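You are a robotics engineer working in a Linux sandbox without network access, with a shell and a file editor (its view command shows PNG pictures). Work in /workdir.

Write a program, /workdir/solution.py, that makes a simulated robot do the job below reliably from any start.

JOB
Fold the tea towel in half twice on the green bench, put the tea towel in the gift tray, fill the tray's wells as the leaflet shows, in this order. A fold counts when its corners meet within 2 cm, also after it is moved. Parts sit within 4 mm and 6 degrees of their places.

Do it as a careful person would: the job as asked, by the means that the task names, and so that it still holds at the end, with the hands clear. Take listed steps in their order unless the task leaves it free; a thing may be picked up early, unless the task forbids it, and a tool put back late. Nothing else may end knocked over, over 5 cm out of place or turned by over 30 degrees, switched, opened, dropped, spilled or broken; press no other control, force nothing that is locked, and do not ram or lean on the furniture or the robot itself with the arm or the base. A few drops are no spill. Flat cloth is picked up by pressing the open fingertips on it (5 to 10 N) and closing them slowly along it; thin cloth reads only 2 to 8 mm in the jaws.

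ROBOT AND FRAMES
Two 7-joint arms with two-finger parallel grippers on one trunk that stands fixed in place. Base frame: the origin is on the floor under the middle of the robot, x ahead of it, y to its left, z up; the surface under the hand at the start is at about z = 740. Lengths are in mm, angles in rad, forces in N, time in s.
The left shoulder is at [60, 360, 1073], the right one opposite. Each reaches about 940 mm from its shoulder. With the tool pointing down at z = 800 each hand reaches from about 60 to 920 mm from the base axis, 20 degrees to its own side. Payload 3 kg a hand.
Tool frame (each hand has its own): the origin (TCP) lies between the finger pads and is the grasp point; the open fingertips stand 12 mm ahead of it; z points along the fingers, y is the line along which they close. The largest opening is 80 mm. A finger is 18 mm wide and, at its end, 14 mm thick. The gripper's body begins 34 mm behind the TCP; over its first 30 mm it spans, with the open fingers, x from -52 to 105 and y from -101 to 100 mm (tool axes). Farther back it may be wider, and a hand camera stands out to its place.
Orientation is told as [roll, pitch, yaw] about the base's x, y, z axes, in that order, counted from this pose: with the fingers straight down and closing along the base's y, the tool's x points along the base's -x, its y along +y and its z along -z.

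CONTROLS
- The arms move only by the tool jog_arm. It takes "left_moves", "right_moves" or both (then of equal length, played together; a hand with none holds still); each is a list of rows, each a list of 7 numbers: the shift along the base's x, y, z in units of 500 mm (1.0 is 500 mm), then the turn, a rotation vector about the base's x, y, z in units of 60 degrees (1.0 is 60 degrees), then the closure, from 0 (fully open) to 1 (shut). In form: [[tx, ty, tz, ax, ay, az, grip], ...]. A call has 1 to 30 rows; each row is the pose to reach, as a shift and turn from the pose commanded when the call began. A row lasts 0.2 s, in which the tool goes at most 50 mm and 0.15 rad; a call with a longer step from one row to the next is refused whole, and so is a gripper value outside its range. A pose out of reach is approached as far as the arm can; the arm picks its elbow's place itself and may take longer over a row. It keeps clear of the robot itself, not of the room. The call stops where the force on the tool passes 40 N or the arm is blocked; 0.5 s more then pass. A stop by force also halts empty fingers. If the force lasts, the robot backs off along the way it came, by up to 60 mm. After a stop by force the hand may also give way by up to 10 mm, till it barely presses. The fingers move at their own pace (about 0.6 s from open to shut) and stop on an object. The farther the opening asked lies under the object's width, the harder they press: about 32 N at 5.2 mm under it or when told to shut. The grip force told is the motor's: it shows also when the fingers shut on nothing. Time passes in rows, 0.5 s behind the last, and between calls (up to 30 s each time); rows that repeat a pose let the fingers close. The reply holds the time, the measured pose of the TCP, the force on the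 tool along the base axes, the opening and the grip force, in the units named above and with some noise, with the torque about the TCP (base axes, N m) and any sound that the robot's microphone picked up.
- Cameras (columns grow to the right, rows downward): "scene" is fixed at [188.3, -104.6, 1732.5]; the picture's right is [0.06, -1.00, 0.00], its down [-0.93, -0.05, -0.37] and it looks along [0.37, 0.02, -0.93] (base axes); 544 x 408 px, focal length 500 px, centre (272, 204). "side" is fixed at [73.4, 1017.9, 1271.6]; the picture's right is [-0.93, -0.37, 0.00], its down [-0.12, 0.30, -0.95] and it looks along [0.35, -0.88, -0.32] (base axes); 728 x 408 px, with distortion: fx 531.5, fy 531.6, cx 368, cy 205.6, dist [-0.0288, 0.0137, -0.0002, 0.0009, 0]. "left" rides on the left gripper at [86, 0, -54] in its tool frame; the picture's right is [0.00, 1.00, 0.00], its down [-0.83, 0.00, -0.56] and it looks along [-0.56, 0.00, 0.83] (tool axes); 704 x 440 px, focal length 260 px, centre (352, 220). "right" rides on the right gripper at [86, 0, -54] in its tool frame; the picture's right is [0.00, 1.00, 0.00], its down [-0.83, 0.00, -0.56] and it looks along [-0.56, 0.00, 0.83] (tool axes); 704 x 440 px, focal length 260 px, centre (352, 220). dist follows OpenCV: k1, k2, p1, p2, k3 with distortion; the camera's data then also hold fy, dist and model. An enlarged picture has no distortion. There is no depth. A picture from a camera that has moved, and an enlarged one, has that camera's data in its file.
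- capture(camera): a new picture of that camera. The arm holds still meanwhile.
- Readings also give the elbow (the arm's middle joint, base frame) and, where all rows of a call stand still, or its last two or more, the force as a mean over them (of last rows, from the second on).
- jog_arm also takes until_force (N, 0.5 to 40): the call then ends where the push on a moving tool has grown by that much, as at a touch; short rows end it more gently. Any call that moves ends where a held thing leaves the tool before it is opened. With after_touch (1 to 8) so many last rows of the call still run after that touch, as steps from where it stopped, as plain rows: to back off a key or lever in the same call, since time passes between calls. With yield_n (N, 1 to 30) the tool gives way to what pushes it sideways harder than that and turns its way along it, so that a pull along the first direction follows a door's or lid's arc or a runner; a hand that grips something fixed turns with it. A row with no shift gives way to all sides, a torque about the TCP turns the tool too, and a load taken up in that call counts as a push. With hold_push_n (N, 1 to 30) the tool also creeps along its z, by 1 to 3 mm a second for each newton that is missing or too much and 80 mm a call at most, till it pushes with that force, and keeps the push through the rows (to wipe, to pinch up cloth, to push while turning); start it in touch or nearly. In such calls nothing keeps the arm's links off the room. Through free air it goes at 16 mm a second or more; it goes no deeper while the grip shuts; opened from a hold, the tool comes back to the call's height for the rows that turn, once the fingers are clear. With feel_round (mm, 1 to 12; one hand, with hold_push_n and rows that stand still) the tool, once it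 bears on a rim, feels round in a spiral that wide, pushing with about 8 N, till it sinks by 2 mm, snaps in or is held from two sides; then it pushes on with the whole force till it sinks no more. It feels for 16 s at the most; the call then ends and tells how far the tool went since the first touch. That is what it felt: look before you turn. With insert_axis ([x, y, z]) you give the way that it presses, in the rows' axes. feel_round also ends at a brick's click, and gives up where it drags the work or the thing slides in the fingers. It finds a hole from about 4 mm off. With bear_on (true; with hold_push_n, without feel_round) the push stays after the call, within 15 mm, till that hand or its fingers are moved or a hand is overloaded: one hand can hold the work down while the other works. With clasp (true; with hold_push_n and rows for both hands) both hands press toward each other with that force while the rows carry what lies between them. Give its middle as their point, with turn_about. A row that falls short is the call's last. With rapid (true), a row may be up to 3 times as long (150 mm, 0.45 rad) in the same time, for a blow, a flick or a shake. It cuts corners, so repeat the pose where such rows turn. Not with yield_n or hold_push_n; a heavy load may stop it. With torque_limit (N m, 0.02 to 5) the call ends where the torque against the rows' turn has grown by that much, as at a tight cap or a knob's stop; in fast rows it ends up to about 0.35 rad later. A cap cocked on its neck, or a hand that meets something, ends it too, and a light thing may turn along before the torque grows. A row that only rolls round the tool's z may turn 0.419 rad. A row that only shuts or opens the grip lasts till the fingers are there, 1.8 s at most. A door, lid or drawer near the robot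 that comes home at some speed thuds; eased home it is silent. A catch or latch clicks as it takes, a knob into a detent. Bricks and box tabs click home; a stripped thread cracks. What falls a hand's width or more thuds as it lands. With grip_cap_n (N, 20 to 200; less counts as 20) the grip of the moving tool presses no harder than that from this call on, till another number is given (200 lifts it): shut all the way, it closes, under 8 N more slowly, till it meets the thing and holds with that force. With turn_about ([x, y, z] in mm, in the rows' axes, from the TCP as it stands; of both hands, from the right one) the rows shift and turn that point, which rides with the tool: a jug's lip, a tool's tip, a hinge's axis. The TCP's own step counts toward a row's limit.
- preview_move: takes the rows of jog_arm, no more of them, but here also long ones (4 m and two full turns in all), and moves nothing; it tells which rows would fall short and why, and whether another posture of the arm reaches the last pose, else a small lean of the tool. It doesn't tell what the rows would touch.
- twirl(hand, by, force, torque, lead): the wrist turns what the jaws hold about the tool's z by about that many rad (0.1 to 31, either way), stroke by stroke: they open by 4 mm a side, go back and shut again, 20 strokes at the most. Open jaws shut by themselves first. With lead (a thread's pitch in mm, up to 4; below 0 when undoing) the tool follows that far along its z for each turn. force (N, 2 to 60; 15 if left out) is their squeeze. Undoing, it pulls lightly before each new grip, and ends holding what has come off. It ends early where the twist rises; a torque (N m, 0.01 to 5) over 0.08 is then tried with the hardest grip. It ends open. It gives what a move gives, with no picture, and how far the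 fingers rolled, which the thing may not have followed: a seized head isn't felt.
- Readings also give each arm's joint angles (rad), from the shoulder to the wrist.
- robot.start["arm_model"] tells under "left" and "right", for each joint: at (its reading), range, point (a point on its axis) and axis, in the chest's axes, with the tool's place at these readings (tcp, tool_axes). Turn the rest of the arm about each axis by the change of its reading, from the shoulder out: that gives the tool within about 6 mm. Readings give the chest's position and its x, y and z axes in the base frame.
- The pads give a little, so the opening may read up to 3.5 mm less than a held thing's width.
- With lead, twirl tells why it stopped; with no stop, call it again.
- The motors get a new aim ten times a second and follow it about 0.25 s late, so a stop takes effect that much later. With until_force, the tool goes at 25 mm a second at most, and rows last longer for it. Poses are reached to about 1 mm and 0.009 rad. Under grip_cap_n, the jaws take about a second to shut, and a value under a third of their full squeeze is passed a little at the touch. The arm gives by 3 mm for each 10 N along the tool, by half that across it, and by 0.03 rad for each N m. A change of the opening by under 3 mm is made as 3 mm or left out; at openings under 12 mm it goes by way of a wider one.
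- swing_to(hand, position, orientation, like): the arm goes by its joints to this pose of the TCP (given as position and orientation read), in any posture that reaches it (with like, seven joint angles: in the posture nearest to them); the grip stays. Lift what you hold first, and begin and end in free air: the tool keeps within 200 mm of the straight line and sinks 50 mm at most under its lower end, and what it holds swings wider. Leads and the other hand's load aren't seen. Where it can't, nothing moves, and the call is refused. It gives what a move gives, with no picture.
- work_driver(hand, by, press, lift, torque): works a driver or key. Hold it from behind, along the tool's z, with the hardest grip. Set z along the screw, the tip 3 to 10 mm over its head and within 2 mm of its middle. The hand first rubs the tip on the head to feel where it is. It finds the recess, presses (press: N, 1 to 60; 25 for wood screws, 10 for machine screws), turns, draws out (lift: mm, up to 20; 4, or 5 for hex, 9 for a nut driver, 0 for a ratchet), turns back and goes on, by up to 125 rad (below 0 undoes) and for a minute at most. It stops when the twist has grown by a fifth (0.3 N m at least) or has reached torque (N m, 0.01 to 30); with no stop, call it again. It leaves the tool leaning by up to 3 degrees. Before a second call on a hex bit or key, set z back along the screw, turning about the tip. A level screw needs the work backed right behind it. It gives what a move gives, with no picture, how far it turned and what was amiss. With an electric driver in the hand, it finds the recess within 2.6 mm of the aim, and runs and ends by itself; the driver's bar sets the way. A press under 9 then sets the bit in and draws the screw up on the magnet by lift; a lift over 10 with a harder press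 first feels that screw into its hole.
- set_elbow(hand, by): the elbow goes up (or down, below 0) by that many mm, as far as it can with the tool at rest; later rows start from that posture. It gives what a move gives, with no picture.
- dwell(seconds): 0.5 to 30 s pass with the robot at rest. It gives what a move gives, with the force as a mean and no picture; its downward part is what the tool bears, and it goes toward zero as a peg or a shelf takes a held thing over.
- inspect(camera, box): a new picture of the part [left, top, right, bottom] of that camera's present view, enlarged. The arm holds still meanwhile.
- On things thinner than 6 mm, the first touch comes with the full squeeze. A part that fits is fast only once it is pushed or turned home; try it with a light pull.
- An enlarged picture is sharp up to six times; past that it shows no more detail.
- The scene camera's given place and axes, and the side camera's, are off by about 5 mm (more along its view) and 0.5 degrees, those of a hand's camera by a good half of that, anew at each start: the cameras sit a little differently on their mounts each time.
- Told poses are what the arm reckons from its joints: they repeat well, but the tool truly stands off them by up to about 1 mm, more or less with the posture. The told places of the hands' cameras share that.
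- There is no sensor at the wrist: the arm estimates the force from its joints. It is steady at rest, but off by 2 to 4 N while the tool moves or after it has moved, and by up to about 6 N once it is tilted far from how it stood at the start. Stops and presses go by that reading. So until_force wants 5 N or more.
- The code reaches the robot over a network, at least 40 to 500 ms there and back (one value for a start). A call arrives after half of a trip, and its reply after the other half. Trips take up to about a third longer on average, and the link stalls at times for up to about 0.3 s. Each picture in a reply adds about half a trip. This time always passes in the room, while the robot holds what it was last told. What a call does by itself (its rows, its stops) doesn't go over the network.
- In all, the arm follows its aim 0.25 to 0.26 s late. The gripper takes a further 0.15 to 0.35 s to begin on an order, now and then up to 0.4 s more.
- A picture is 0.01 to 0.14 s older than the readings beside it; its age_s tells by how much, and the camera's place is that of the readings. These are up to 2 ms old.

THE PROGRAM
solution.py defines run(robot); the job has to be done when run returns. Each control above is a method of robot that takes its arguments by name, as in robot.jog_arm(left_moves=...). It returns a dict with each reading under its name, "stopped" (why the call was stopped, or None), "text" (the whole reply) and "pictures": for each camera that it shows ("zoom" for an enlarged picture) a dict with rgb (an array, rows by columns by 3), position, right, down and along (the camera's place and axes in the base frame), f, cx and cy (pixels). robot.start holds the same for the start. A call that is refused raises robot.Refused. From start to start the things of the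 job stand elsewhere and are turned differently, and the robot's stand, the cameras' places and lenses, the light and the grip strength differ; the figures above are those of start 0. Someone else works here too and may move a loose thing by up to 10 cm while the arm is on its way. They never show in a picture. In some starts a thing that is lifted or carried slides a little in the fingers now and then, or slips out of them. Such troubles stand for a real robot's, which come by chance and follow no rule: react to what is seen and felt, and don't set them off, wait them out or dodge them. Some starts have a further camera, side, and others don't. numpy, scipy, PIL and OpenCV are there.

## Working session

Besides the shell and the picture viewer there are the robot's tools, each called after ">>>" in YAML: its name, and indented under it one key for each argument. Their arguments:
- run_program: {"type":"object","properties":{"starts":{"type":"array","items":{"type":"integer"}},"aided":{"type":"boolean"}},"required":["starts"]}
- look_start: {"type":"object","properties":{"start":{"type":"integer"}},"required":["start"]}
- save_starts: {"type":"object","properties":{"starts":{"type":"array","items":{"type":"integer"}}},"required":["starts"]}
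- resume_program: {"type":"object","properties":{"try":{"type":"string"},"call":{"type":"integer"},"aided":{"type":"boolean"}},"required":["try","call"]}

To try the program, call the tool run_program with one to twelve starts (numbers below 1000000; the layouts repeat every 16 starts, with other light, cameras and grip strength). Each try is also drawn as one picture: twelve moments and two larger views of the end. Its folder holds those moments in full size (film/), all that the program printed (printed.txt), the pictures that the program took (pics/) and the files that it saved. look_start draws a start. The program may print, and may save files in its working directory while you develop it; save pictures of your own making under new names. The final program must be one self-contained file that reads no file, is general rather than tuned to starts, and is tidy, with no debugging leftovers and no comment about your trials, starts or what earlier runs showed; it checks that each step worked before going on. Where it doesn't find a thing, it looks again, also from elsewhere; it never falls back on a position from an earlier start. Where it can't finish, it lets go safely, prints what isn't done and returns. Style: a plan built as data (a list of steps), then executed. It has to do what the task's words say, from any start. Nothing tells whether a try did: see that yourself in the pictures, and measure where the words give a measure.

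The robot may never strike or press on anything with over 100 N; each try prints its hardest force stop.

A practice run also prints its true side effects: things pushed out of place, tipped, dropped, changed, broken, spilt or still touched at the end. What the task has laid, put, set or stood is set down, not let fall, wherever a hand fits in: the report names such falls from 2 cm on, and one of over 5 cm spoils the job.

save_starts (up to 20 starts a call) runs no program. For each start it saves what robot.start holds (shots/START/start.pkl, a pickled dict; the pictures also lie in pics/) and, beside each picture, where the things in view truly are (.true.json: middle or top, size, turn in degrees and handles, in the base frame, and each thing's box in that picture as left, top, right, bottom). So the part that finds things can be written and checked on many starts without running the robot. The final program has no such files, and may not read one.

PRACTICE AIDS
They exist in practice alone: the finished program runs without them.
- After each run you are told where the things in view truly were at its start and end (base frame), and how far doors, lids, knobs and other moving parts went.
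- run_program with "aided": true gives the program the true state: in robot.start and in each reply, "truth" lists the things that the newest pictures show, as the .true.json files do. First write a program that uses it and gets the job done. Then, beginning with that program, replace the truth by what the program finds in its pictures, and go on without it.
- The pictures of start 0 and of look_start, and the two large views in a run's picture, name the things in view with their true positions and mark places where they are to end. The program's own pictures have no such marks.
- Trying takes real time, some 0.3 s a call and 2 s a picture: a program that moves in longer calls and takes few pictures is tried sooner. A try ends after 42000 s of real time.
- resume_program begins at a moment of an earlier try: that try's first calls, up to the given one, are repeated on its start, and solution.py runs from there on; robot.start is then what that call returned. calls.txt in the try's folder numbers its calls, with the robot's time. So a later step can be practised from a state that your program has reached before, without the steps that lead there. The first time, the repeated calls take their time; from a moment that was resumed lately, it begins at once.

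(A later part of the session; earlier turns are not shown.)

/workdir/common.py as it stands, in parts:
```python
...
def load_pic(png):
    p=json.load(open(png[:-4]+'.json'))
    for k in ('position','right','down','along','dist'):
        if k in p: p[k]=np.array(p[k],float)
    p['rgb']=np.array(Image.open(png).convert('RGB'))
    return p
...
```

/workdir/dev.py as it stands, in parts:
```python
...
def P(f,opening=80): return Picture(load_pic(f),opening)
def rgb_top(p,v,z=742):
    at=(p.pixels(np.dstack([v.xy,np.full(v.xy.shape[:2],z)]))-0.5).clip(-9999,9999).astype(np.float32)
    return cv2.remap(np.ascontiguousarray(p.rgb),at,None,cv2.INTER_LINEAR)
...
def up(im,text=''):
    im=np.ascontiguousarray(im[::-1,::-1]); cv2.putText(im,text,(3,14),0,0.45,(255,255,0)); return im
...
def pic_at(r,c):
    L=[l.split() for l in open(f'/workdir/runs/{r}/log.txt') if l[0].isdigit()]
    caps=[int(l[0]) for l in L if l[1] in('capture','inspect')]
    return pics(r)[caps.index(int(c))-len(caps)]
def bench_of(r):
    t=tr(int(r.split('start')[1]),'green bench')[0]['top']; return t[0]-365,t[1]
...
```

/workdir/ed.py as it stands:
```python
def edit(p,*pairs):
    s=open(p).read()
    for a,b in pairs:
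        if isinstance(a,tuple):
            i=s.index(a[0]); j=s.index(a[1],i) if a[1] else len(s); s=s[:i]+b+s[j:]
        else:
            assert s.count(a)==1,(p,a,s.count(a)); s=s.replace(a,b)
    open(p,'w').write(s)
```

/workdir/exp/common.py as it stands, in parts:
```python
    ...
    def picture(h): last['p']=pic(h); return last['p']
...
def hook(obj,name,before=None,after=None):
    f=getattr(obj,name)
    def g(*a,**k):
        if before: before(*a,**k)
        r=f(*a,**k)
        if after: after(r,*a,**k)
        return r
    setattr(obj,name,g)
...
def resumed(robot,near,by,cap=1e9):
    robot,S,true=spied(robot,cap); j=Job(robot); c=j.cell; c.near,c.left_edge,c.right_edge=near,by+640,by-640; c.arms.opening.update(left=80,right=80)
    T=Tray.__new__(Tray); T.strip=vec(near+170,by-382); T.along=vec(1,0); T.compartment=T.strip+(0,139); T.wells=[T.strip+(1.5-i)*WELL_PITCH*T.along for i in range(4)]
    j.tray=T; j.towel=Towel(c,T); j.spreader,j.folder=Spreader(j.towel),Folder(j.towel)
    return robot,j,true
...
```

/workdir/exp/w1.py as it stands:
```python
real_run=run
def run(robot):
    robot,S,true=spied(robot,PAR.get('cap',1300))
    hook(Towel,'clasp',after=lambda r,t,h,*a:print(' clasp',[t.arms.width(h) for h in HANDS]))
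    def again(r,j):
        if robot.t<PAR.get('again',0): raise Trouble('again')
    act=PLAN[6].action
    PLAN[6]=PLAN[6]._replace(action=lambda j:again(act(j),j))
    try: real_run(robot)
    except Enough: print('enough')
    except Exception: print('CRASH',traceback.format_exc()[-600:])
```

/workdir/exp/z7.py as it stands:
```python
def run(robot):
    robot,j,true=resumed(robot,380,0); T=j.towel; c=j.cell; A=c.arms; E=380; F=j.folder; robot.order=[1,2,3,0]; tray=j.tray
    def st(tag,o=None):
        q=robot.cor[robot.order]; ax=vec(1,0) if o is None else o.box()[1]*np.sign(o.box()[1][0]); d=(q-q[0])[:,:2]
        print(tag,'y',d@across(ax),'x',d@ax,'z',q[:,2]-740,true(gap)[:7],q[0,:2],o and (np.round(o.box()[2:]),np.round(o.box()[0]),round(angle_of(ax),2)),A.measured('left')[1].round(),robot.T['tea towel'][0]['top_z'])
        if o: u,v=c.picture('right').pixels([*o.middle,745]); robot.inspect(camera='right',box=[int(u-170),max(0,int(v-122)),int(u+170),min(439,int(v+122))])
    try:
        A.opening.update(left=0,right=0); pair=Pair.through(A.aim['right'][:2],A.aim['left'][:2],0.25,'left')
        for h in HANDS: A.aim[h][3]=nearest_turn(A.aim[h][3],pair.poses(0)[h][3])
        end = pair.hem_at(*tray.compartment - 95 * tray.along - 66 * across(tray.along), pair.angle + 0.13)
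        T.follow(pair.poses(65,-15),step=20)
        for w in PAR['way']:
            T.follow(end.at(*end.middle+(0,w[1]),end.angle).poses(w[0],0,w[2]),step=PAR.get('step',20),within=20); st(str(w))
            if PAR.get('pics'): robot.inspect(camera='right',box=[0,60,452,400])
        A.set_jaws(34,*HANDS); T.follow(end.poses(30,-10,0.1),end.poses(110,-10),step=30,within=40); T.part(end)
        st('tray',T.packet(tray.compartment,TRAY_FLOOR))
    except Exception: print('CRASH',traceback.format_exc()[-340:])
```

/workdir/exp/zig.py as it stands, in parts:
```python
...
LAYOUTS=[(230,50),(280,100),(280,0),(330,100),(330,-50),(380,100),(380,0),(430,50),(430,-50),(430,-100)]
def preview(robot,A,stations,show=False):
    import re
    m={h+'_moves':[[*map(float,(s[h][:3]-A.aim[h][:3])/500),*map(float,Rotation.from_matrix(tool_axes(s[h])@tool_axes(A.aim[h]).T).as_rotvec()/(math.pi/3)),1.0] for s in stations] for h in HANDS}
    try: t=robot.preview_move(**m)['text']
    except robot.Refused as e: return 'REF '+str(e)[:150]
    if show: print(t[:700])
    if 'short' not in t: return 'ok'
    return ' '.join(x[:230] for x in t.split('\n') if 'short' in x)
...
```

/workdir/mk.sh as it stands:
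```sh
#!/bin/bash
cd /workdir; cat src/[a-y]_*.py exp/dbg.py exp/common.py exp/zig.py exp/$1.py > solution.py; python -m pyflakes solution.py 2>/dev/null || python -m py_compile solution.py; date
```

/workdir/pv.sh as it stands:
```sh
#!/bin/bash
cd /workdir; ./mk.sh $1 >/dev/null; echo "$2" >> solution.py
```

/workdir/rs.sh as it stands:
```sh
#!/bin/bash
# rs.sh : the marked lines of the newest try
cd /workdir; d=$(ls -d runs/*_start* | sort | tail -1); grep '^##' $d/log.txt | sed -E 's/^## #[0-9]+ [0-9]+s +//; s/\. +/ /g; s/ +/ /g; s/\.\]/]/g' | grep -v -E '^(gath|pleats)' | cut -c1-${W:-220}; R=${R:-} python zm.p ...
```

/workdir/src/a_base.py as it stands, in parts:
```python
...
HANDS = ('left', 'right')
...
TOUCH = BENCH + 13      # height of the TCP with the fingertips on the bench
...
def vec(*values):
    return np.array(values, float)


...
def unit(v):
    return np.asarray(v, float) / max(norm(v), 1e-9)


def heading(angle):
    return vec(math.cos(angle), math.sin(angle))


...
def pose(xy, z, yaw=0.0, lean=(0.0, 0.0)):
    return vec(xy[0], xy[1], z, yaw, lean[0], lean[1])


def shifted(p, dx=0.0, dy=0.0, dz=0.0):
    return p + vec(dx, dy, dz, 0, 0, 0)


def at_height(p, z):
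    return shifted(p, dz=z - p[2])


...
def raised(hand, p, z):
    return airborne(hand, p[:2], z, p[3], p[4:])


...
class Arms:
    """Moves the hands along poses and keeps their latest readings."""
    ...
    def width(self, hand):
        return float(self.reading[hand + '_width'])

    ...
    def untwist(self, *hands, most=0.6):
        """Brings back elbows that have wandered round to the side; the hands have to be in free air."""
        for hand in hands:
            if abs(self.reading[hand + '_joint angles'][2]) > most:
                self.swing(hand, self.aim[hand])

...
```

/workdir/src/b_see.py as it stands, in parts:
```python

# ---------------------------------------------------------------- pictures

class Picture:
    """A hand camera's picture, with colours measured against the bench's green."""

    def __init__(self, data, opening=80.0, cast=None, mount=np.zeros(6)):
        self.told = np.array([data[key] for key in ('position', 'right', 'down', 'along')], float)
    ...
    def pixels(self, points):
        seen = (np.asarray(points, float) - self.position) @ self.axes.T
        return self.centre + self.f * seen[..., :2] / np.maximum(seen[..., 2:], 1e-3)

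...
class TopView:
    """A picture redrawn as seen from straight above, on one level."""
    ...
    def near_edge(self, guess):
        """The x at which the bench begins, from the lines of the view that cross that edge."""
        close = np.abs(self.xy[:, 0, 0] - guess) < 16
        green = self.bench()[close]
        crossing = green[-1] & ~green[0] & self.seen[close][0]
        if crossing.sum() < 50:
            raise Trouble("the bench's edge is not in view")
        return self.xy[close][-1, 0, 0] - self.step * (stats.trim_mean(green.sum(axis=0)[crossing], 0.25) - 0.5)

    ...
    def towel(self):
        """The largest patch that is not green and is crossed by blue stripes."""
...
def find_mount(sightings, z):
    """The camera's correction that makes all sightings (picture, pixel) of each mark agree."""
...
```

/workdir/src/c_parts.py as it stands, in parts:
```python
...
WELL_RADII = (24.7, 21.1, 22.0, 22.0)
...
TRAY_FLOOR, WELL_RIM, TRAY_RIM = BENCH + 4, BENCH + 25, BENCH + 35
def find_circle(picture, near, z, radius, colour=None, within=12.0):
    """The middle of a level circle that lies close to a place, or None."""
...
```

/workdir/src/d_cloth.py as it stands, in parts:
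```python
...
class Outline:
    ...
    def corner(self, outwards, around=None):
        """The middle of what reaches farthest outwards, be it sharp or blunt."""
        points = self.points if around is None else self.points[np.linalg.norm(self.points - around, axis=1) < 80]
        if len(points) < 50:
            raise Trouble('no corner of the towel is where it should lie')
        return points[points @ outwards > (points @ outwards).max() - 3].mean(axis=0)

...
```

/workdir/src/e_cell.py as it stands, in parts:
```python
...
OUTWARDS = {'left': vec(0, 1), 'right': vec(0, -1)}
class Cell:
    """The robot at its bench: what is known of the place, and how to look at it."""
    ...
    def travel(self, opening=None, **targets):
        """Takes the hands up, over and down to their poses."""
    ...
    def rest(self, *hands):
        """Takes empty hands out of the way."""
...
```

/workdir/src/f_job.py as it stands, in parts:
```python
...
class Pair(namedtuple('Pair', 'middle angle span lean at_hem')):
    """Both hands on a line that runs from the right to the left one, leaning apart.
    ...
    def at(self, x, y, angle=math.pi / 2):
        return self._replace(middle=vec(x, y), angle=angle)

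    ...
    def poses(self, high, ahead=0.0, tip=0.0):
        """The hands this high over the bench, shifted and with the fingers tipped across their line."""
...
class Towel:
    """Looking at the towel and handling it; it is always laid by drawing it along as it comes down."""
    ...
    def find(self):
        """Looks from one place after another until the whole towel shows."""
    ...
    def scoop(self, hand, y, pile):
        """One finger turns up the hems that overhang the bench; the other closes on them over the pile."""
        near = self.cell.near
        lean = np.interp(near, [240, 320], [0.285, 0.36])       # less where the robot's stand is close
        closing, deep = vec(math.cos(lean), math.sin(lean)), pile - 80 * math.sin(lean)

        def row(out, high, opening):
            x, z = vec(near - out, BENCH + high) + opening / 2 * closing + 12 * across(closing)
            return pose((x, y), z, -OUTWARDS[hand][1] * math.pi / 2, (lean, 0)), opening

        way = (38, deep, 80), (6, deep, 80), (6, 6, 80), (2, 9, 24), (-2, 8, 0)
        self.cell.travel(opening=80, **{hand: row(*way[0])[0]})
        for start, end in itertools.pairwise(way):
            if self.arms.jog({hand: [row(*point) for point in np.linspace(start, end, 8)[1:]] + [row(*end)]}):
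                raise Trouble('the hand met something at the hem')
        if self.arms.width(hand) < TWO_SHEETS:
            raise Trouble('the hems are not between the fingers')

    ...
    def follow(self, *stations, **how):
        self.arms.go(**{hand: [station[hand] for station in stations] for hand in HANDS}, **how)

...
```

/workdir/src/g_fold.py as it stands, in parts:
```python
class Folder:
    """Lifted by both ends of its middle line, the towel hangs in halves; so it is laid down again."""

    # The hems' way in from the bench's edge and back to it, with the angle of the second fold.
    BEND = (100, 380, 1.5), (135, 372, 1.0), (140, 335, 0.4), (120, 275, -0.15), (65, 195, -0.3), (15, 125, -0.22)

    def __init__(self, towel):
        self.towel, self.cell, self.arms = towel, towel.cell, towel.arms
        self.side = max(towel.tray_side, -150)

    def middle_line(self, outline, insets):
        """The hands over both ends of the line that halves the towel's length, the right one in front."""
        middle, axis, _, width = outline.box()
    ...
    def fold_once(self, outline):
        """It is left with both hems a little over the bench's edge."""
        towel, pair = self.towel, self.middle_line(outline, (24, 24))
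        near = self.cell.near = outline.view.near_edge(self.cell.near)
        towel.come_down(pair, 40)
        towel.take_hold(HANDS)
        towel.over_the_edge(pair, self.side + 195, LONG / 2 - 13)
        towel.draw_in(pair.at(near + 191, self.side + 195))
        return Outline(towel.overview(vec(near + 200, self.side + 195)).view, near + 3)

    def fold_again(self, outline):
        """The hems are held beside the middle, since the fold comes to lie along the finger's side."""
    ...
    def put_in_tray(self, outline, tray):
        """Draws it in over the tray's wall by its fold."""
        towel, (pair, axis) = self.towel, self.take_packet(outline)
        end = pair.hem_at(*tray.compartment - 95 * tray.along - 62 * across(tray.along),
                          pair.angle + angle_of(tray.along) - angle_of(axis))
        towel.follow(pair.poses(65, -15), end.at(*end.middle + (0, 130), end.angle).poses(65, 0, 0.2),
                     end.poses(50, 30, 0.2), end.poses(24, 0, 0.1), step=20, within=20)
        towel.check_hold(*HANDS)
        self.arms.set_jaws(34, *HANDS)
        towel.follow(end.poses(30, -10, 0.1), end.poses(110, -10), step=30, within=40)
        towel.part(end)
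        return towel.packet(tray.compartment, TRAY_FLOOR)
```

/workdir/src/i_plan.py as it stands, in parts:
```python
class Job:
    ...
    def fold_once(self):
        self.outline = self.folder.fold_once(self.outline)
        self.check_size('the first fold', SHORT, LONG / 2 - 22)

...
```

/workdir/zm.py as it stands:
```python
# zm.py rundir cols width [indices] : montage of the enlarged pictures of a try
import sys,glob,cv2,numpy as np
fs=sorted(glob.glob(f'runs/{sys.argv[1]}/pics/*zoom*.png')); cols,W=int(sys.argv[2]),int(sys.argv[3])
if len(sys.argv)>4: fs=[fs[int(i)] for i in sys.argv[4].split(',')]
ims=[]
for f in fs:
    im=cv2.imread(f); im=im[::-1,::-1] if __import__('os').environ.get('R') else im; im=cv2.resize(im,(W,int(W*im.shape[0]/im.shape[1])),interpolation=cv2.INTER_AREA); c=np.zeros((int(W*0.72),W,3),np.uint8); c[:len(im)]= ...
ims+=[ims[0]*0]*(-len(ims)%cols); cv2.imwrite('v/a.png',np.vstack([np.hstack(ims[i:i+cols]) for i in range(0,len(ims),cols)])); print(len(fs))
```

View /workdir/v/a.png

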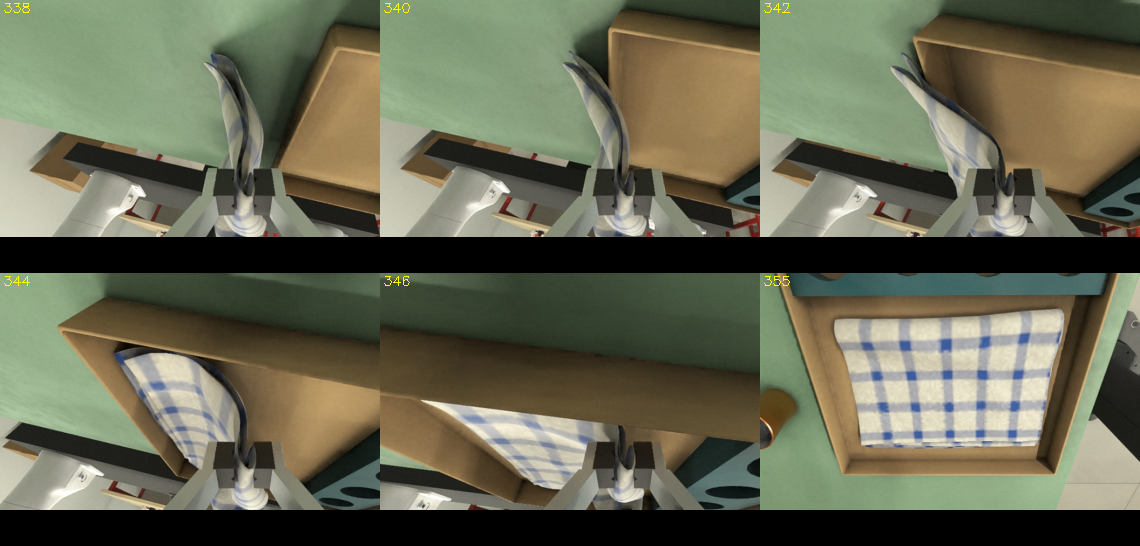

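```bash
cd /workdir && cat dev.py | head -40; ls runs | grep ^120; grep -n -B2 FLAT runs/120_start73/log.txt | cut -c1-120 | head; grep -n "calibrate" runs/120_start73/log.txt | cut -c1-60 | head -12; ls runs/120_start73/pics | head -8
```

```text
import glob,re,os,sys,json
from common import load_pic, sheet, truth
import numpy as np, cv2
for f in sorted(glob.glob('/workdir/src/[a-y]_*.py')): exec(compile(open(f).read(),f,'exec'))
def pics(run,name=''):
    return [f for f in sorted(glob.glob(f'/workdir/runs/{run}/pics/*.png')) if name in os.path.basename(f)]
def P(f,opening=80): return Picture(load_pic(f),opening)
def rgb_top(p,v,z=742):
    at=(p.pixels(np.dstack([v.xy,np.full(v.xy.shape[:2],z)]))-0.5).clip(-9999,9999).astype(np.float32)
    return cv2.remap(np.ascontiguousarray(p.rgb),at,None,cv2.INTER_LINEAR)
def outline(im,m,c=(255,0,0)):
    im=np.ascontiguousarray(im); cs,_=cv2.findContours(m.astype(np.uint8),cv2.RETR_LIST,cv2.CHAIN_APPROX_NONE); cv2.drawContours(im,cs,-1,c,1); return im
def mark(im,v,xy,c=(255,255,0),r=3):
    i=(np.asarray(xy)[:2]-v.low)/v.step; cv2.circle(im,(int(round(i[1])),int(round(i[0]))),int(r),c,1)
def up(im,text=''):
    im=np.ascontiguousarray(im[::-1,::-1]); cv2.putText(im,text,(3,14),0,0.45,(255,255,0)); return im
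def tr(s,name): return [t for t in truth(s%16) if t['name']==name]
def pic_at(r,c):
    L=[l.split() for l in open(f'/workdir/runs/{r}/log.txt') if l[0].isdigit()]
    caps=[int(l[0]) for l in L if l[1] in('capture','inspect')]
    return pics(r)[caps.index(int(c))-len(caps)]
def bench_of(r):
    t=tr(int(r.split('start')[1]),'green bench')[0]['top']; return t[0]-365,t[1]
def dpics(s,run='028'):
    return [f for f in sorted(glob.glob(f'/workdir/data/{run}_start{s}/pics/*.png')) if not os.path.basename(f).startswith('000')]
DS=[1,2,3,5,7,8,10,11,12,14]
120_start72
120_start73
120_start74
120_start75
120_start76
120_start77
120_start78
120_start79
120_start80
120_start81
120_start82
120_start84
352-264 jog_arm find>overview>travel t=727  | l [379 659 1080] F[1 0 -0] w79.9 J-1.3,-0.4,0.5,0.2,-0.9 | r [496 100 1103
353-265 capture find>overview>outline
354:## #265 727s lay_afresh 459x333 a104 k2.0 N-1 F-4 R-6 L-5 z[0,0,8,4] FLAT
--
635-442 jog_arm find>overview>travel t=1268  | l [380 660 1079] F[2 1 0] w79.9 J-1.3,-0.4,0.5,0.2,-0.9 | r [495 100 1103
636-443 capture find>overview>outline
637:## #443 1268s lay_afresh 457x333 a103 k2.0 N-4 F-0 R-5 L-7 z[0,0,4,3] FLAT
18:16 jog_arm look_round>calibrate>travel t=36  | l [380 659
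19:17 capture look_round>calibrate
20:18 jog_arm look_round>calibrate>travel t=41  | l [380 659
21:19 capture look_round>calibrate
22:20 jog_arm look_round>calibrate>travel t=46  | l [380 659
23:21 capture look_round>calibrate
24:22 jog_arm look_round>calibrate>travel t=51  | l [380 659
25:23 capture look_round>calibrate
000_left.json
000_left.png
000_right.json
000_right.png
000_scene.json
000_scene.png
000_side.json
000_side.png
```

```bash
cd /workdir && cat > ne.py <<'EOF'
from dev import *
def mount_of(r):
    near,by=bench_of(r); L=open(f'runs/{r}/log.txt').read().split('\n')
    wells=[vec(near+272-68*i,by-382) for i in range(4)]; S=[[] for _ in wells]
    for c in [l.split()[0] for l in L if 'capture look_round>calibrate' in l][-4:]:
        p=P(pic_at(r,c))
        for m,w,rad in zip(S,wells,WELL_RADII):
            s=find_circle(p,w,WELL_RIM,rad,within=15)
            if s is not None: m.append((p,p.pixels([*s,WELL_RIM])))
    return find_mount([m for m in S if m],WELL_RIM)
if __name__=='__main__':
  ims=[]
  for r in sorted(os.listdir('runs')):
    if not r.startswith('120_'): continue
    near,by=bench_of(r); L=open(f'runs/{r}/log.txt').read().split('\n'); m=mount_of(r); out=[]
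    for l in [l for l in L if 'FLAT' in l][:1]:
        f=pic_at(r,l.split()[1][1:])
        for mm in (np.zeros(6),m):
            p=Picture(load_pic(f),80,None,mm); v=TopView(p,(near-20,by-640),(near+428,by+660),742,1.5); out.append(round(v.near_edge(near)-near,1))
        v=TopView(p,(near-20,by),(near+20,by+150),740,0.5); im=rgb_top(p,v,740).copy(); im[40,::4]=(255,0,0); ims.append(up(im,r))
        print(r,near,out,(p.position[0]-near).round())
  while len(ims)%4: ims.append(ims[-1]*0)
  cv2.imwrite('v/a.png',np.vstack([np.hstack(ims[i:i+4]) for i in range(0,len(ims),4)])[...,::-1])
EOF
python ne.py
```

```text
120_start72 380.0 [np.float64(-8.8), np.float64(-10.8)] -16.0
120_start73 430.0 [np.float64(-13.4), np.float64(-11.1)] -20.0
120_start74 280.0 [np.float64(-14.8), np.float64(-10.9)] -1.0
120_start75 430.0 [np.float64(-8.4), np.float64(-10.1)] -20.0
120_start76 280.0 [np.float64(-9.9), np.float64(-9.4)] -3.0
120_start77 330.0 [np.float64(-11.0), np.float64(-10.1)] -4.0
120_start78 380.0 [np.float64(-4.6), np.float64(-10.1)] -11.0
120_start79 330.0 [np.float64(-11.6), np.float64(-9.6)] -3.0
120_start80 330.0 [np.float64(-14.8), np.float64(-11.3)] -3.0
120_start81 330.0 [np.float64(-8.8), np.float64(-8.8)] -9.0
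120_start82 430.0 [np.float64(-10.9), np.float64(-10.2)] -22.0
```

View /workdir/v/a.png

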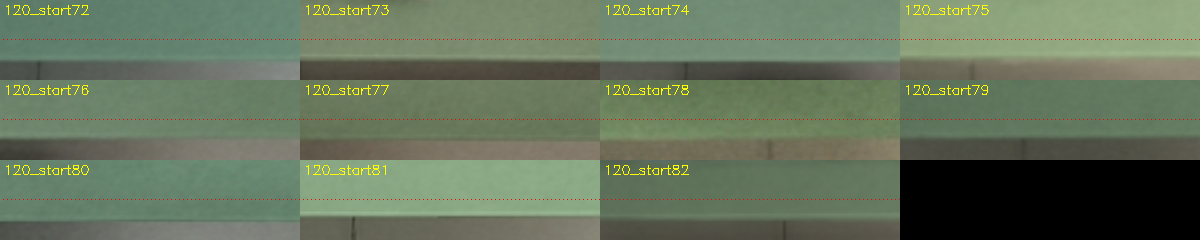

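```bash
cd /workdir && python - <<'EOF'
from ed import edit
edit('src/b_see.py',
('''        """The x at which the bench begins, from the lines of the view that cross that edge."""
        close = np.abs(self.xy[:, 0, 0] - guess) < 16
''','''        """The x of the bench's near edge, from the lines of the view that cross it."""
        close = self.xy[:, 0, 0] < guess + 4
'''),
("return self.xy[close][-1, 0, 0] - self.step * (stats.trim_mean(green.sum(axis=0)[crossing], 0.25) - 0.5)",
 "depth = self.step * (stats.trim_mean(green.sum(axis=0)[crossing], 0.25) - 0.5)\n        return self.xy[close][-1, 0, 0] - depth + NOSING"),
('''# ---------------------------------------------------------------- pictures

''','''# ---------------------------------------------------------------- pictures

NOSING = 10.0           # the bench's edges are reckoned this far inside its rim


'''))
edit('src/f_job.py',("(6, deep, 80), (6, 6, 80)","(7, deep, 80), (7, 6, 80)"))
edit('src/g_fold.py',("near + 191","near + 188"),("(15, 125, -0.22)","(14, 125, -0.22)"),("- 62 * across","- 66 * across"),
('''        towel.follow(pair.poses(65, -15), end.at(*end.middle + (0, 130), end.angle).poses(65, 0, 0.2),
                     end.poses(50, 30, 0.2), end.poses(24, 0, 0.1), step=20, within=20)
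''','''        way = [end.at(*end.middle + (0, back), end.angle).poses(high, 0, 0.2) for back, high in ((160, 85), (90, 80), (45, 55))]
        towel.follow(pair.poses(65, -15), *way, end.poses(24, 0, 0.1), step=20, within=20)
'''))
edit('src/i_plan.py',("LONG / 2 - 22","LONG / 2 - 25"))
edit('exp/w1.py',("hook(Towel,'clasp',after=lambda r,t,h,*a:print(' clasp',[t.arms.width(h) for h in HANDS]))","hook(Towel,'rake',after=lambda r,t,h,*a:print(' rake',[t.arms.width(h) for h in HANDS],round(t.cell.near)))"))
EOF
cat > exp/z4.py <<'EOF'
def run(robot):
    tt=[t for t in robot.start['truth'] if t['name']=='green bench'][0]['top']; near,by=tt[0]-365,tt[1]
    robot,j,true=resumed(robot,near,by); c=j.cell; A=c.arms; T=j.towel; F=j.folder
    c.rest('left')
    c.travel(left=pose((480,330),1050,-1.5),right=pose((480,-50),1050,1.5)); A.untwist(*HANDS,most=0.2); st=[]; home=dict(A.aim)
    nop=lambda *a,**k:None
    def move(a,step=0,rest=0,opening=0,options=0,within=0,**w):
        for i in range(len(np.atleast_2d(next(iter(w.values()))))): A.aim.update({h:np.atleast_2d(w[h])[i] for h in w}); st.append(dict(A.aim))
    Arms.go=Arms.move=move; Towel.take_hold=lambda t,h,l=0,lift=22:move(0,**{x:at_height(A.aim[x],TOUCH+lift) for x in h}); Cell.rest=Towel.check_hold=Towel.packet=Towel.part=Arms.set_jaws=nop; Arms.width=lambda *a:5
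    Cell.travel=lambda c,opening=None,**t:move(0,**{h:[raised(h,t[h],1000),t[h]] for h in t})
    Towel.scoop=lambda t,h,y,p:c.travel(**{h:pose((c.near-2,y),761,-OUTWARDS[h][1]*math.pi/2,(0.3,0))})
    Towel.rake=lambda t,h,i:move(0,**{h:at_height(shifted(A.aim[h],*i*20),TOUCH+22)})
    class Box:
        def __init__(s,m,ax): s.m,s.ax=m,ax
        def box(s): return s.m,s.ax,240,170
        def edges(s,p,d): h=120 if abs(d@s.ax)>0.9 else 85; q=p-d*((p-s.m)@d); return q-h*d,q+h*d
    def tryit(op):
        st.clear(); op(); A.aim.update(home); r=preview(robot,A,st[:30]); return f'({len(st)})'+(r[r.find('row'):].replace('the arm would meet the other arm; short by','arms')[:70]) if r!='ok' else r
    for near,by in LAYOUTS:
        c.near,c.left_edge=near,by+640; j.tray.strip=vec(near+170,by-382); j.tray.compartment=j.tray.strip+(0,139); T=Towel(c,j.tray); F=Folder(T)
        Folder.middle_line=lambda *a:Pair(vec(near+94,F.side+195),0,184,0,None)
        def tray(): c.travel(right=pose((420,-330),1080,0.5)); F.put_in_tray(Box(vec(near+111,F.side+150),heading(-0.13)),j.tray)
        print(near,by,'f2',tryit(lambda:F.fold_again(0)),'tray',tryit(tray))
EOF
./mk.sh z4
```

```text
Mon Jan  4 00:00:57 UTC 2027
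```

>>> run_program:
  starts: [8]
  aided: true

```text
start 8: the program ran to its end; ended at 11 s after 24 calls; force stops 0; side effects: none; picture: runs/134_start8/film.png
truly, at the start (base frame, mm): tea towel middle [589.0, 253.0, 759.0], its own corners [[551.0, 177.0, 741.0], [627.0, 156.0, 741.0], [574.0, 331.0, 741.0], [508.0, 360.0, 741.0]], 26% lying open; green bench top [745.0, 0.0, 740.0], turned 90.0 degrees; gift tray top [550.0, -243.0, 744.0], turned 90.0 degrees; copper cup middle [661.0, -60.0, 770.0], turned 137.0 degrees; copper cup middle [758.0, -225.0, 770.0], turned -139.0 degrees; tea tin middle [805.0, -10.0, 775.0], turned 116.0 degrees; pocket flask middle [778.0, -418.0, 820.0], turned 134.0 degrees; gift tray middle [550.0, -280.0, 757.0], turned -90.0 degrees
truly, at the end (base frame, mm): tea towel middle [589.0, 253.0, 759.0], its own corners [[551.0, 177.0, 741.0], [627.0, 156.0, 741.0], [574.0, 331.0, 741.0], [508.0, 360.0, 741.0]], 26% lying open; green bench top [745.0, 0.0, 740.0], turned 90.0 degrees; gift tray top [550.0, -243.0, 744.0], turned 90.0 degrees; copper cup middle [661.0, -60.0, 770.0], turned 137.0 degrees; copper cup middle [758.0, -225.0, 770.0], turned -139.0 degrees; tea tin middle [805.0, -10.0, 775.0], turned 116.0 degrees; pocket flask middle [778.0, -418.0, 820.0], turned 134.0 degrees; gift tray middle [550.0, -280.0, 757.0], turned -90.0 degrees
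```

```bash
cd /workdir && ./rs.sh
```

```text
230 50 f2 ok tray ok
280 100 f2 ok tray ok
280 0 f2 ok tray ok
330 100 f2 ok tray ok
330 -50 f2 ok tray ok
380 100 f2 ok tray ok
380 0 f2 ok tray ok
430 50 f2 ok tray ok
430 -50 f2 ok tray ok
430 -100 f2 ok tray (14)row 12, 13 (row 12: the arm is stretched; short by 9.0 mm and 0.035 ra
00:01:42
```

```bash
cd /workdir && python - <<'EOF'
from ed import edit
edit('exp/w1.py',("    def again(r,j):","""    def zoomed(o,t,xy,floor):
        u,v=t.cell.picture('right').pixels([*o.corner(unit(vec(-1,1)))+(25,-25),floor+4])
        with contextlib.suppress(robot.Refused): robot.inspect(camera='right',box=[int(u-88),max(0,int(v-55)),int(u+88),min(439,int(v+55))])
    hook(Towel,'packet',after=zoomed)
    def again(r,j):"""))
EOF
cat exp/m1.py | head -20; ./mk.sh m1; timeout 550 python mock.py "[(510,330,300,430,0)]*3+[(510,330,324,455,0)]" 2>&1 | tail -12 | cut -c1-200
```

```text
def run(robot):
    robot,j,true=resumed(robot,330,-50); t,s=j.towel,j.spreader
    s.lay_afresh(t.find(),0); s.turn_over(t.find(),0); s.shake_out(t.find(),1)
    j.spread()
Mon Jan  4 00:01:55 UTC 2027
mock ok 108.00000000000001
```

```bash
cd /workdir && sed -i 's/v.near_edge(near)-near/v.near_edge(near+4)-near/' ne.py && python ne.py | cut -c1-70 | head -4; cp -r src old/src_135; ./pv.sh w1 "PAR=dict(cap=1500)"
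```

```text
120_start72 380.0 [np.float64(1.2), np.float64(-0.8)] -16.0
120_start73 430.0 [np.float64(-3.4), np.float64(-1.1)] -20.0
120_start74 280.0 [np.float64(-6.2), np.float64(-0.9)] -1.0
120_start75 430.0 [np.float64(1.6), np.float64(-0.1)] -20.0
```

>>> run_program:
  starts: [85,86,87,89,91,92,94,95,96,97,98,100]
  aided: true

```text
start 85: the program ran to its end; ended at 1504 s after 513 calls; force stops 0; side effects: none; picture: runs/135_start85/film.png
truly, at the start (base frame, mm): tea towel middle [630.0, 260.0, 760.0], its own corners [[572.0, 206.0, 741.0], [625.0, 151.0, 745.0], [634.0, 377.0, 741.0], [561.0, 389.0, 741.0]], 26% lying open; green bench top [745.0, 0.0, 740.0], turned 90.0 degrees; gift tray top [550.0, -243.0, 744.0], turned 90.0 degrees; copper cup middle [668.0, 50.0, 770.0], turned -118.0 degrees; copper cup middle [748.0, -81.0, 770.0], turned 30.0 degrees; tea tin middle [806.0, 41.0, 775.0], turned -99.0 degrees; pocket flask middle [802.0, -286.0, 820.0], turned 8.0 degrees; gift tray middle [550.0, -280.0, 757.0], turned -90.0 degrees
truly, at the end (base frame, mm): tea towel middle [588.0, 463.0, 762.0], its own corners [[576.0, 345.0, 742.0], [559.0, 536.0, 796.0], [545.0, 532.0, 787.0], [541.0, 357.0, 741.0]], 18% lying open; green bench top [745.0, 0.0, 740.0], turned 90.0 degrees; gift tray top [550.0, -243.0, 744.0], turned 90.0 degrees; copper cup middle [741.0, -568.0, 770.0], turned -118.0 degrees; copper cup middle [561.0, -567.0, 770.0], turned 30.0 degrees; tea tin middle [651.0, -566.0, 775.0], turned -102.0 degrees; pocket flask middle [440.0, -567.0, 820.0], turned 8.0 degrees

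start 86: the program ran to its end; ended at 1504 s after 595 calls; force stops 0; side effects: none; picture: runs/135_start86/film.png
truly, at the start (base frame, mm): tea towel middle [489.0, 156.0, 758.0], its own corners [[401.0, 120.0, 741.0], [460.0, 44.0, 741.0], [519.0, 269.0, 741.0], [532.0, 320.0, 741.0]], 28% lying open; green bench top [695.0, -50.0, 740.0], turned 90.0 degrees; gift tray top [500.0, -293.0, 744.0], turned 90.0 degrees; copper cup middle [791.0, -47.0, 770.0], turned 67.0 degrees; copper cup middle [595.0, -81.0, 770.0], turned 21.0 degrees; tea tin middle [729.0, -365.0, 775.0], turned -179.0 degrees; pocket flask middle [743.0, -196.0, 820.0], turned 31.0 degrees; gift tray middle [500.0, -330.0, 757.0], turned -90.0 degrees; gift leaflet middle [949.0, -79.0, 873.0], turned -87.0 degrees
truly, at the end (base frame, mm): tea towel middle [524.0, 289.0, 742.0], its own corners [[686.0, 64.0, 746.0], [362.0, 62.0, 741.0], [362.0, 519.0, 741.0], [669.0, 498.0, 741.0]], 99% lying open; green bench top [695.0, -50.0, 740.0], turned 90.0 degrees; gift tray top [500.0, -293.0, 744.0], turned 90.0 degrees; copper cup middle [693.0, -622.0, 770.0], turned 67.0 degrees; copper cup middle [603.0, -622.0, 770.0], turned 19.0 degrees; tea tin middle [392.0, -622.0, 775.0], turned -176.0 degrees; pocket flask middle [482.0, -623.0, 820.0], turned 31.0 degrees

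start 87: the program ran to its end; ended at 1668 s after 587 calls; force stops 4, the hardest at 69 N; side effects: none; picture: runs/135_start87/film.png
truly, at the start (base frame, mm): tea towel middle [551.0, 345.0, 758.0], its own corners [[474.0, 295.0, 741.0], [547.0, 245.0, 741.0], [571.0, 463.0, 741.0], [491.0, 441.0, 748.0]], 27% lying open; green bench top [645.0, 100.0, 740.0], turned 90.0 degrees; gift tray top [450.0, -143.0, 744.0], turned 90.0 degrees; copper cup middle [656.0, -18.0, 770.0], turned 32.0 degrees; copper cup middle [499.0, 68.0, 770.0], turned -149.0 degrees; tea tin middle [680.0, -127.0, 775.0], turned 78.0 degrees; pocket flask middle [647.0, -230.0, 820.0], turned -120.0 degrees; gift tray middle [450.0, -180.0, 757.0], turned -90.0 degrees; large mug box middle [940.0, -340.0, 840.0], turned -88.0 degrees; gift leaflet middle [871.0, 72.0, 873.0], turned -81.0 degrees; large mug box middle [940.0, -450.0, 840.0], turned -91.0 degrees
truly, at the end (base frame, mm): tea towel middle [386.0, 257.0, 748.0], its own corners [[492.0, 180.0, 741.0], [343.0, 441.0, 741.0], [337.0, 452.0, 747.0], [432.0, 207.0, 741.0]], 30% lying open; green bench top [645.0, 100.0, 740.0], turned 90.0 degrees; gift tray top [450.0, -143.0, 744.0], turned 90.0 degrees; copper cup middle [585.0, -463.0, 770.0], turned 32.0 degrees; copper cup middle [675.0, -464.0, 770.0], turned -151.0 degrees; tea tin middle [494.0, -463.0, 775.0], turned 78.0 degrees; pocket flask middle [373.0, -463.0, 820.0], turned -122.0 degrees

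start 89: the program ran to its end; ended at 1509 s after 603 calls; force stops 0; side effects: none; picture: runs/135_start89/film.png
truly, at the start (base frame, mm): tea towel middle [618.0, 42.0, 757.0], its own corners [[529.0, 1.0, 741.0], [578.0, -73.0, 741.0], [661.0, 151.0, 741.0], [642.0, 190.0, 741.0]], 26% lying open; green bench top [795.0, -100.0, 740.0], turned 90.0 degrees; gift tray top [600.0, -343.0, 744.0], turned 90.0 degrees; copper cup middle [803.0, -203.0, 770.0], turned -45.0 degrees; copper cup middle [733.0, -113.0, 770.0], turned -43.0 degrees; tea tin middle [883.0, -505.0, 775.0], turned 59.0 degrees; pocket flask middle [805.0, -440.0, 820.0], turned 115.0 degrees
truly, at the end (base frame, mm): tea towel middle [602.0, 207.0, 744.0], its own corners [[625.0, 339.0, 747.0], [490.0, 356.0, 761.0], [464.0, -14.0, 742.0], [634.0, 5.0, 761.0]], 64% lying open; green bench top [795.0, -100.0, 740.0], turned 90.0 degrees; gift tray top [600.0, -343.0, 744.0], turned 90.0 degrees; copper cup middle [700.0, -670.0, 770.0], turned -43.0 degrees; copper cup middle [550.0, -596.0, 770.0], turned -43.0 degrees; tea tin middle [611.0, -671.0, 775.0], turned 57.0 degrees; pocket flask middle [489.0, -672.0, 820.0], turned 114.0 degrees

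start 91: the program ran to its end; ended at 873 s after 385 calls; force stops 0; side effects: none; picture: runs/135_start91/film.png
truly, at the start (base frame, mm): tea towel middle [606.0, 225.0, 758.0], its own corners [[545.0, 158.0, 741.0], [632.0, 135.0, 741.0], [597.0, 332.0, 741.0], [502.0, 305.0, 742.0]], 28% lying open; green bench top [795.0, -50.0, 740.0], turned 90.0 degrees; gift tray top [600.0, -293.0, 744.0], turned 90.0 degrees; copper cup middle [757.0, -24.0, 770.0], turned 55.0 degrees; copper cup middle [895.0, -396.0, 770.0], turned 104.0 degrees; tea tin middle [797.0, -208.0, 775.0], turned 108.0 degrees; pocket flask middle [798.0, -326.0, 820.0], turned 95.0 degrees
truly, at the end (base frame, mm): tea towel middle [602.0, -300.0, 749.0], its own corners [[489.0, -239.0, 747.0], [490.0, -221.0, 747.0], [483.0, -239.0, 756.0], [491.0, -239.0, 745.0]], 27% lying open; green bench top [795.0, -50.0, 740.0], turned 90.0 degrees; gift tray top [597.0, -294.0, 744.0], turned 90.0 degrees; copper cup middle [565.0, -433.0, 774.0], turned 55.0 degrees; copper cup middle [497.0, -433.0, 774.0], turned 103.0 degrees; tea tin middle [632.0, -433.0, 779.0], turned 107.0 degrees; pocket flask middle [699.0, -433.0, 824.0], turned 97.0 degrees; gift tray middle [597.0, -331.0, 757.0], turned -90.0 degrees

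start 92: the program ran to its end; ended at 1503 s after 566 calls; force stops 2, the hardest at 76 N; side effects: none; picture: runs/135_start92/film.png
truly, at the start (base frame, mm): tea towel middle [414.0, 227.0, 755.0], its own corners [[376.0, 155.0, 741.0], [448.0, 113.0, 745.0], [374.0, 339.0, 741.0], [305.0, 349.0, 741.0]], 30% lying open; green bench top [645.0, 0.0, 740.0], turned 90.0 degrees; gift tray top [450.0, -243.0, 744.0], turned 90.0 degrees; copper cup middle [716.0, -53.0, 770.0], turned -96.0 degrees; copper cup middle [708.0, -138.0, 770.0], turned 49.0 degrees; tea tin middle [730.0, -265.0, 775.0], turned 8.0 degrees; pocket flask middle [619.0, -82.0, 820.0], turned 153.0 degrees; gift tray middle [450.0, -280.0, 757.0], turned -90.0 degrees; gift leaflet middle [900.0, -51.0, 873.0], turned -90.0 degrees
truly, at the end (base frame, mm): tea towel middle [501.0, 493.0, 752.0], its own corners [[640.0, 398.0, 741.0], [466.0, 620.0, 752.0], [469.0, 526.0, 764.0], [530.0, 352.0, 742.0]], 30% lying open; green bench top [645.0, 0.0, 740.0], turned 90.0 degrees; gift tray top [450.0, -243.0, 744.0], turned 90.0 degrees; copper cup middle [645.0, -571.0, 770.0], turned -96.0 degrees; copper cup middle [434.0, -571.0, 770.0], turned 30.0 degrees; tea tin middle [343.0, -572.0, 775.0], turned 9.0 degrees; pocket flask middle [524.0, -571.0, 820.0], turned 154.0 degrees

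start 94: the program ran to its end; ended at 960 s after 435 calls; force stops 0; side effects: none; picture: runs/135_start94/film.png
truly, at the start (base frame, mm): tea towel middle [537.0, 359.0, 759.0], its own corners [[463.0, 284.0, 741.0], [571.0, 268.0, 741.0], [516.0, 459.0, 744.0], [419.0, 413.0, 741.0]], 31% lying open; green bench top [745.0, 100.0, 740.0], turned 90.0 degrees; gift tray top [550.0, -143.0, 744.0], turned 90.0 degrees; copper cup middle [614.0, 73.0, 770.0], turned -106.0 degrees; copper cup middle [794.0, 39.0, 770.0], turned -26.0 degrees; tea tin middle [756.0, -54.0, 775.0], turned 26.0 degrees; pocket flask middle [774.0, -317.0, 820.0], turned 109.0 degrees; gift tray middle [550.0, -180.0, 757.0], turned -90.0 degrees
truly, at the end (base frame, mm): tea towel middle [539.0, -142.0, 749.0], its own corners [[425.0, -83.0, 746.0], [422.0, -68.0, 745.0], [415.0, -95.0, 760.0], [425.0, -88.0, 745.0]], 27% lying open; green bench top [745.0, 100.0, 740.0], turned 90.0 degrees; gift tray top [551.0, -143.0, 744.0], turned 90.0 degrees; copper cup middle [450.0, -283.0, 774.0], turned -110.0 degrees; copper cup middle [518.0, -283.0, 774.0], turned -62.0 degrees; tea tin middle [585.0, -282.0, 779.0], turned 23.0 degrees; pocket flask middle [654.0, -281.0, 824.0], turned 108.0 degrees; gift tray middle [551.0, -180.0, 757.0], turned -90.0 degrees

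start 95: the program ran to its end; ended at 1274 s after 520 calls; force stops 0; side effects: none; picture: runs/135_start95/film.png
truly, at the start (base frame, mm): tea towel middle [606.0, 340.0, 758.0], its own corners [[534.0, 270.0, 741.0], [620.0, 225.0, 742.0], [624.0, 464.0, 741.0], [575.0, 510.0, 741.0]], 26% lying open; green bench top [695.0, 100.0, 740.0], turned 90.0 degrees; gift tray top [500.0, -143.0, 744.0], turned 90.0 degrees; copper cup middle [704.0, -73.0, 770.0], turned -81.0 degrees; copper cup middle [662.0, 34.0, 770.0], turned -51.0 degrees; tea tin middle [755.0, -294.0, 775.0], turned 1.0 degrees; pocket flask middle [725.0, -217.0, 820.0], turned -85.0 degrees; gift tray middle [500.0, -180.0, 757.0], turned -90.0 degrees
truly, at the end (base frame, mm): tea towel middle [502.0, -146.0, 749.0], its own corners [[393.0, -74.0, 747.0], [390.0, -76.0, 748.0], [389.0, -77.0, 750.0], [392.0, -80.0, 746.0]], 25% lying open; green bench top [695.0, 100.0, 740.0], turned 90.0 degrees; gift tray top [500.0, -143.0, 744.0], turned 90.0 degrees; copper cup middle [467.0, -282.0, 774.0], turned -82.0 degrees; copper cup middle [399.0, -282.0, 774.0], turned -54.0 degrees; tea tin middle [534.0, -281.0, 779.0], turned 23.0 degrees; pocket flask middle [601.0, -282.0, 824.0], turned -83.0 degrees; gift tray middle [500.0, -180.0, 757.0], turned -90.0 degrees

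start 96: the program ran to its end; ended at 1901 s after 791 calls; force stops 1, the hardest at 57 N; side effects: none; picture: runs/135_start96/film.png
truly, at the start (base frame, mm): tea towel middle [498.0, 166.0, 758.0], its own corners [[425.0, 119.0, 741.0], [477.0, 52.0, 741.0], [505.0, 241.0, 741.0], [437.0, 270.0, 742.0]], 26% lying open; green bench top [695.0, -50.0, 740.0], turned 90.0 degrees; gift tray top [500.0, -293.0, 744.0], turned 90.0 degrees; copper cup middle [760.0, -293.0, 770.0], turned -135.0 degrees; copper cup middle [707.0, -95.0, 770.0], turned 84.0 degrees; tea tin middle [729.0, -210.0, 775.0], turned -135.0 degrees; pocket flask middle [740.0, -418.0, 820.0], turned -178.0 degrees; gift tray middle [500.0, -330.0, 757.0], turned -90.0 degrees
truly, at the end (base frame, mm): tea towel middle [493.0, -310.0, 749.0], its own corners [[388.0, -221.0, 749.0], [391.0, -236.0, 747.0], [390.0, -232.0, 745.0], [379.0, -242.0, 754.0]], 25% lying open; green bench top [695.0, -50.0, 740.0], turned 90.0 degrees; gift tray top [500.0, -293.0, 744.0], turned 90.0 degrees; copper cup middle [399.0, -433.0, 774.0], turned -136.0 degrees; copper cup middle [467.0, -432.0, 774.0], turned 78.0 degrees; tea tin middle [535.0, -432.0, 779.0], turned -140.0 degrees; pocket flask middle [603.0, -432.0, 824.0], turned -174.0 degrees; gift tray middle [500.0, -330.0, 757.0], turned -90.0 degrees

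start 97: the program ran to its end; ended at 904 s after 394 calls; force stops 0; side effects: none; picture: runs/135_start97/film.png
truly, at the start (base frame, mm): tea towel middle [582.0, 227.0, 761.0], its own corners [[524.0, 174.0, 741.0], [620.0, 85.0, 760.0], [581.0, 300.0, 741.0], [516.0, 327.0, 741.0]], 23% lying open; green bench top [695.0, 50.0, 740.0], turned 90.0 degrees; gift tray top [500.0, -193.0, 744.0], turned 90.0 degrees; copper cup middle [716.0, -289.0, 770.0], turned -160.0 degrees; copper cup middle [691.0, -25.0, 770.0], turned 61.0 degrees; tea tin middle [722.0, -112.0, 775.0], turned 131.0 degrees; pocket flask middle [613.0, 61.0, 820.0], turned 61.0 degrees; gift tray middle [500.0, -230.0, 757.0], turned -90.0 degrees
truly, at the end (base frame, mm): tea towel middle [520.0, -191.0, 748.0], its own corners [[397.0, -137.0, 746.0], [413.0, -120.0, 745.0], [420.0, -104.0, 745.0], [400.0, -125.0, 749.0]], 28% lying open; green bench top [695.0, 50.0, 740.0], turned 90.0 degrees; gift tray top [519.0, -193.0, 744.0], turned 91.0 degrees; copper cup middle [716.0, -289.0, 770.0], turned -160.0 degrees; copper cup middle [482.0, -511.0, 770.0], turned 59.0 degrees; tea tin middle [545.0, -331.0, 783.0], turned 119.0 degrees; pocket flask middle [621.0, -331.0, 824.0], turned 62.0 degrees; gift tray middle [519.0, -230.0, 757.0], turned -89.0 degrees

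start 98: the program ran to its end; ended at 1304 s after 565 calls; force stops 0; side effects: none; picture: runs/135_start98/film.png
truly, at the start (base frame, mm): tea towel middle [666.0, 248.0, 759.0], its own corners [[600.0, 189.0, 741.0], [662.0, 140.0, 741.0], [646.0, 372.0, 741.0], [665.0, 402.0, 741.0]], 25% lying open; green bench top [795.0, 50.0, 740.0], turned 90.0 degrees; gift tray top [600.0, -193.0, 744.0], turned 90.0 degrees; copper cup middle [806.0, -86.0, 770.0], turned -12.0 degrees; copper cup middle [777.0, 85.0, 770.0], turned -46.0 degrees; tea tin middle [791.0, -182.0, 775.0], turned -96.0 degrees; pocket flask middle [907.0, -266.0, 820.0], turned -160.0 degrees; gift tray middle [600.0, -230.0, 757.0], turned -90.0 degrees
truly, at the end (base frame, mm): tea towel middle [604.0, -204.0, 749.0], its own corners [[487.0, -141.0, 754.0], [497.0, -130.0, 745.0], [495.0, -130.0, 748.0], [490.0, -135.0, 752.0]], 26% lying open; green bench top [795.0, 50.0, 740.0], turned 90.0 degrees; gift tray top [609.0, -192.0, 744.0], turned 91.0 degrees; copper cup middle [577.0, -331.0, 774.0], turned -17.0 degrees; copper cup middle [509.0, -333.0, 774.0], turned -37.0 degrees; tea tin middle [645.0, -331.0, 779.0], turned -95.0 degrees; pocket flask middle [712.0, -331.0, 824.0], turned -158.0 degrees; gift tray middle [609.0, -229.0, 757.0], turned -89.0 degrees

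start 100: the program ran to its end; ended at 1601 s after 614 calls; force stops 2, the hardest at 75 N; side effects: none; picture: runs/135_start100/film.png
truly, at the start (base frame, mm): tea towel middle [423.0, 206.0, 757.0], its own corners [[384.0, 123.0, 741.0], [470.0, 92.0, 741.0], [375.0, 312.0, 741.0], [327.0, 231.0, 748.0]], 29% lying open; green bench top [595.0, 50.0, 740.0], turned 90.0 degrees; gift tray top [400.0, -193.0, 744.0], turned 90.0 degrees; copper cup middle [655.0, -164.0, 770.0], turned 138.0 degrees; copper cup middle [638.0, 12.0, 770.0], turned -98.0 degrees; tea tin middle [488.0, -7.0, 775.0], turned 15.0 degrees; pocket flask middle [666.0, -290.0, 820.0], turned -115.0 degrees; gift leaflet middle [842.0, -62.0, 873.0], turned -93.0 degrees; large mug box middle [890.0, -390.0, 840.0], turned -88.0 degrees; gift tray middle [400.0, -230.0, 757.0], turned -90.0 degrees; large mug box middle [890.0, -500.0, 840.0], turned -91.0 degrees
truly, at the end (base frame, mm): tea towel middle [513.0, 379.0, 742.0], its own corners [[664.0, 149.0, 741.0], [350.0, 170.0, 751.0], [377.0, 614.0, 741.0], [657.0, 580.0, 741.0]], 95% lying open; green bench top [595.0, 50.0, 740.0], turned 90.0 degrees; gift tray top [400.0, -193.0, 744.0], turned 90.0 degrees; copper cup middle [655.0, -164.0, 770.0], turned 138.0 degrees; copper cup middle [504.0, -507.0, 770.0], turned -98.0 degrees; tea tin middle [413.0, -507.0, 775.0], turned 16.0 degrees; pocket flask middle [666.0, -290.0, 820.0], turned -115.0 degrees
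```

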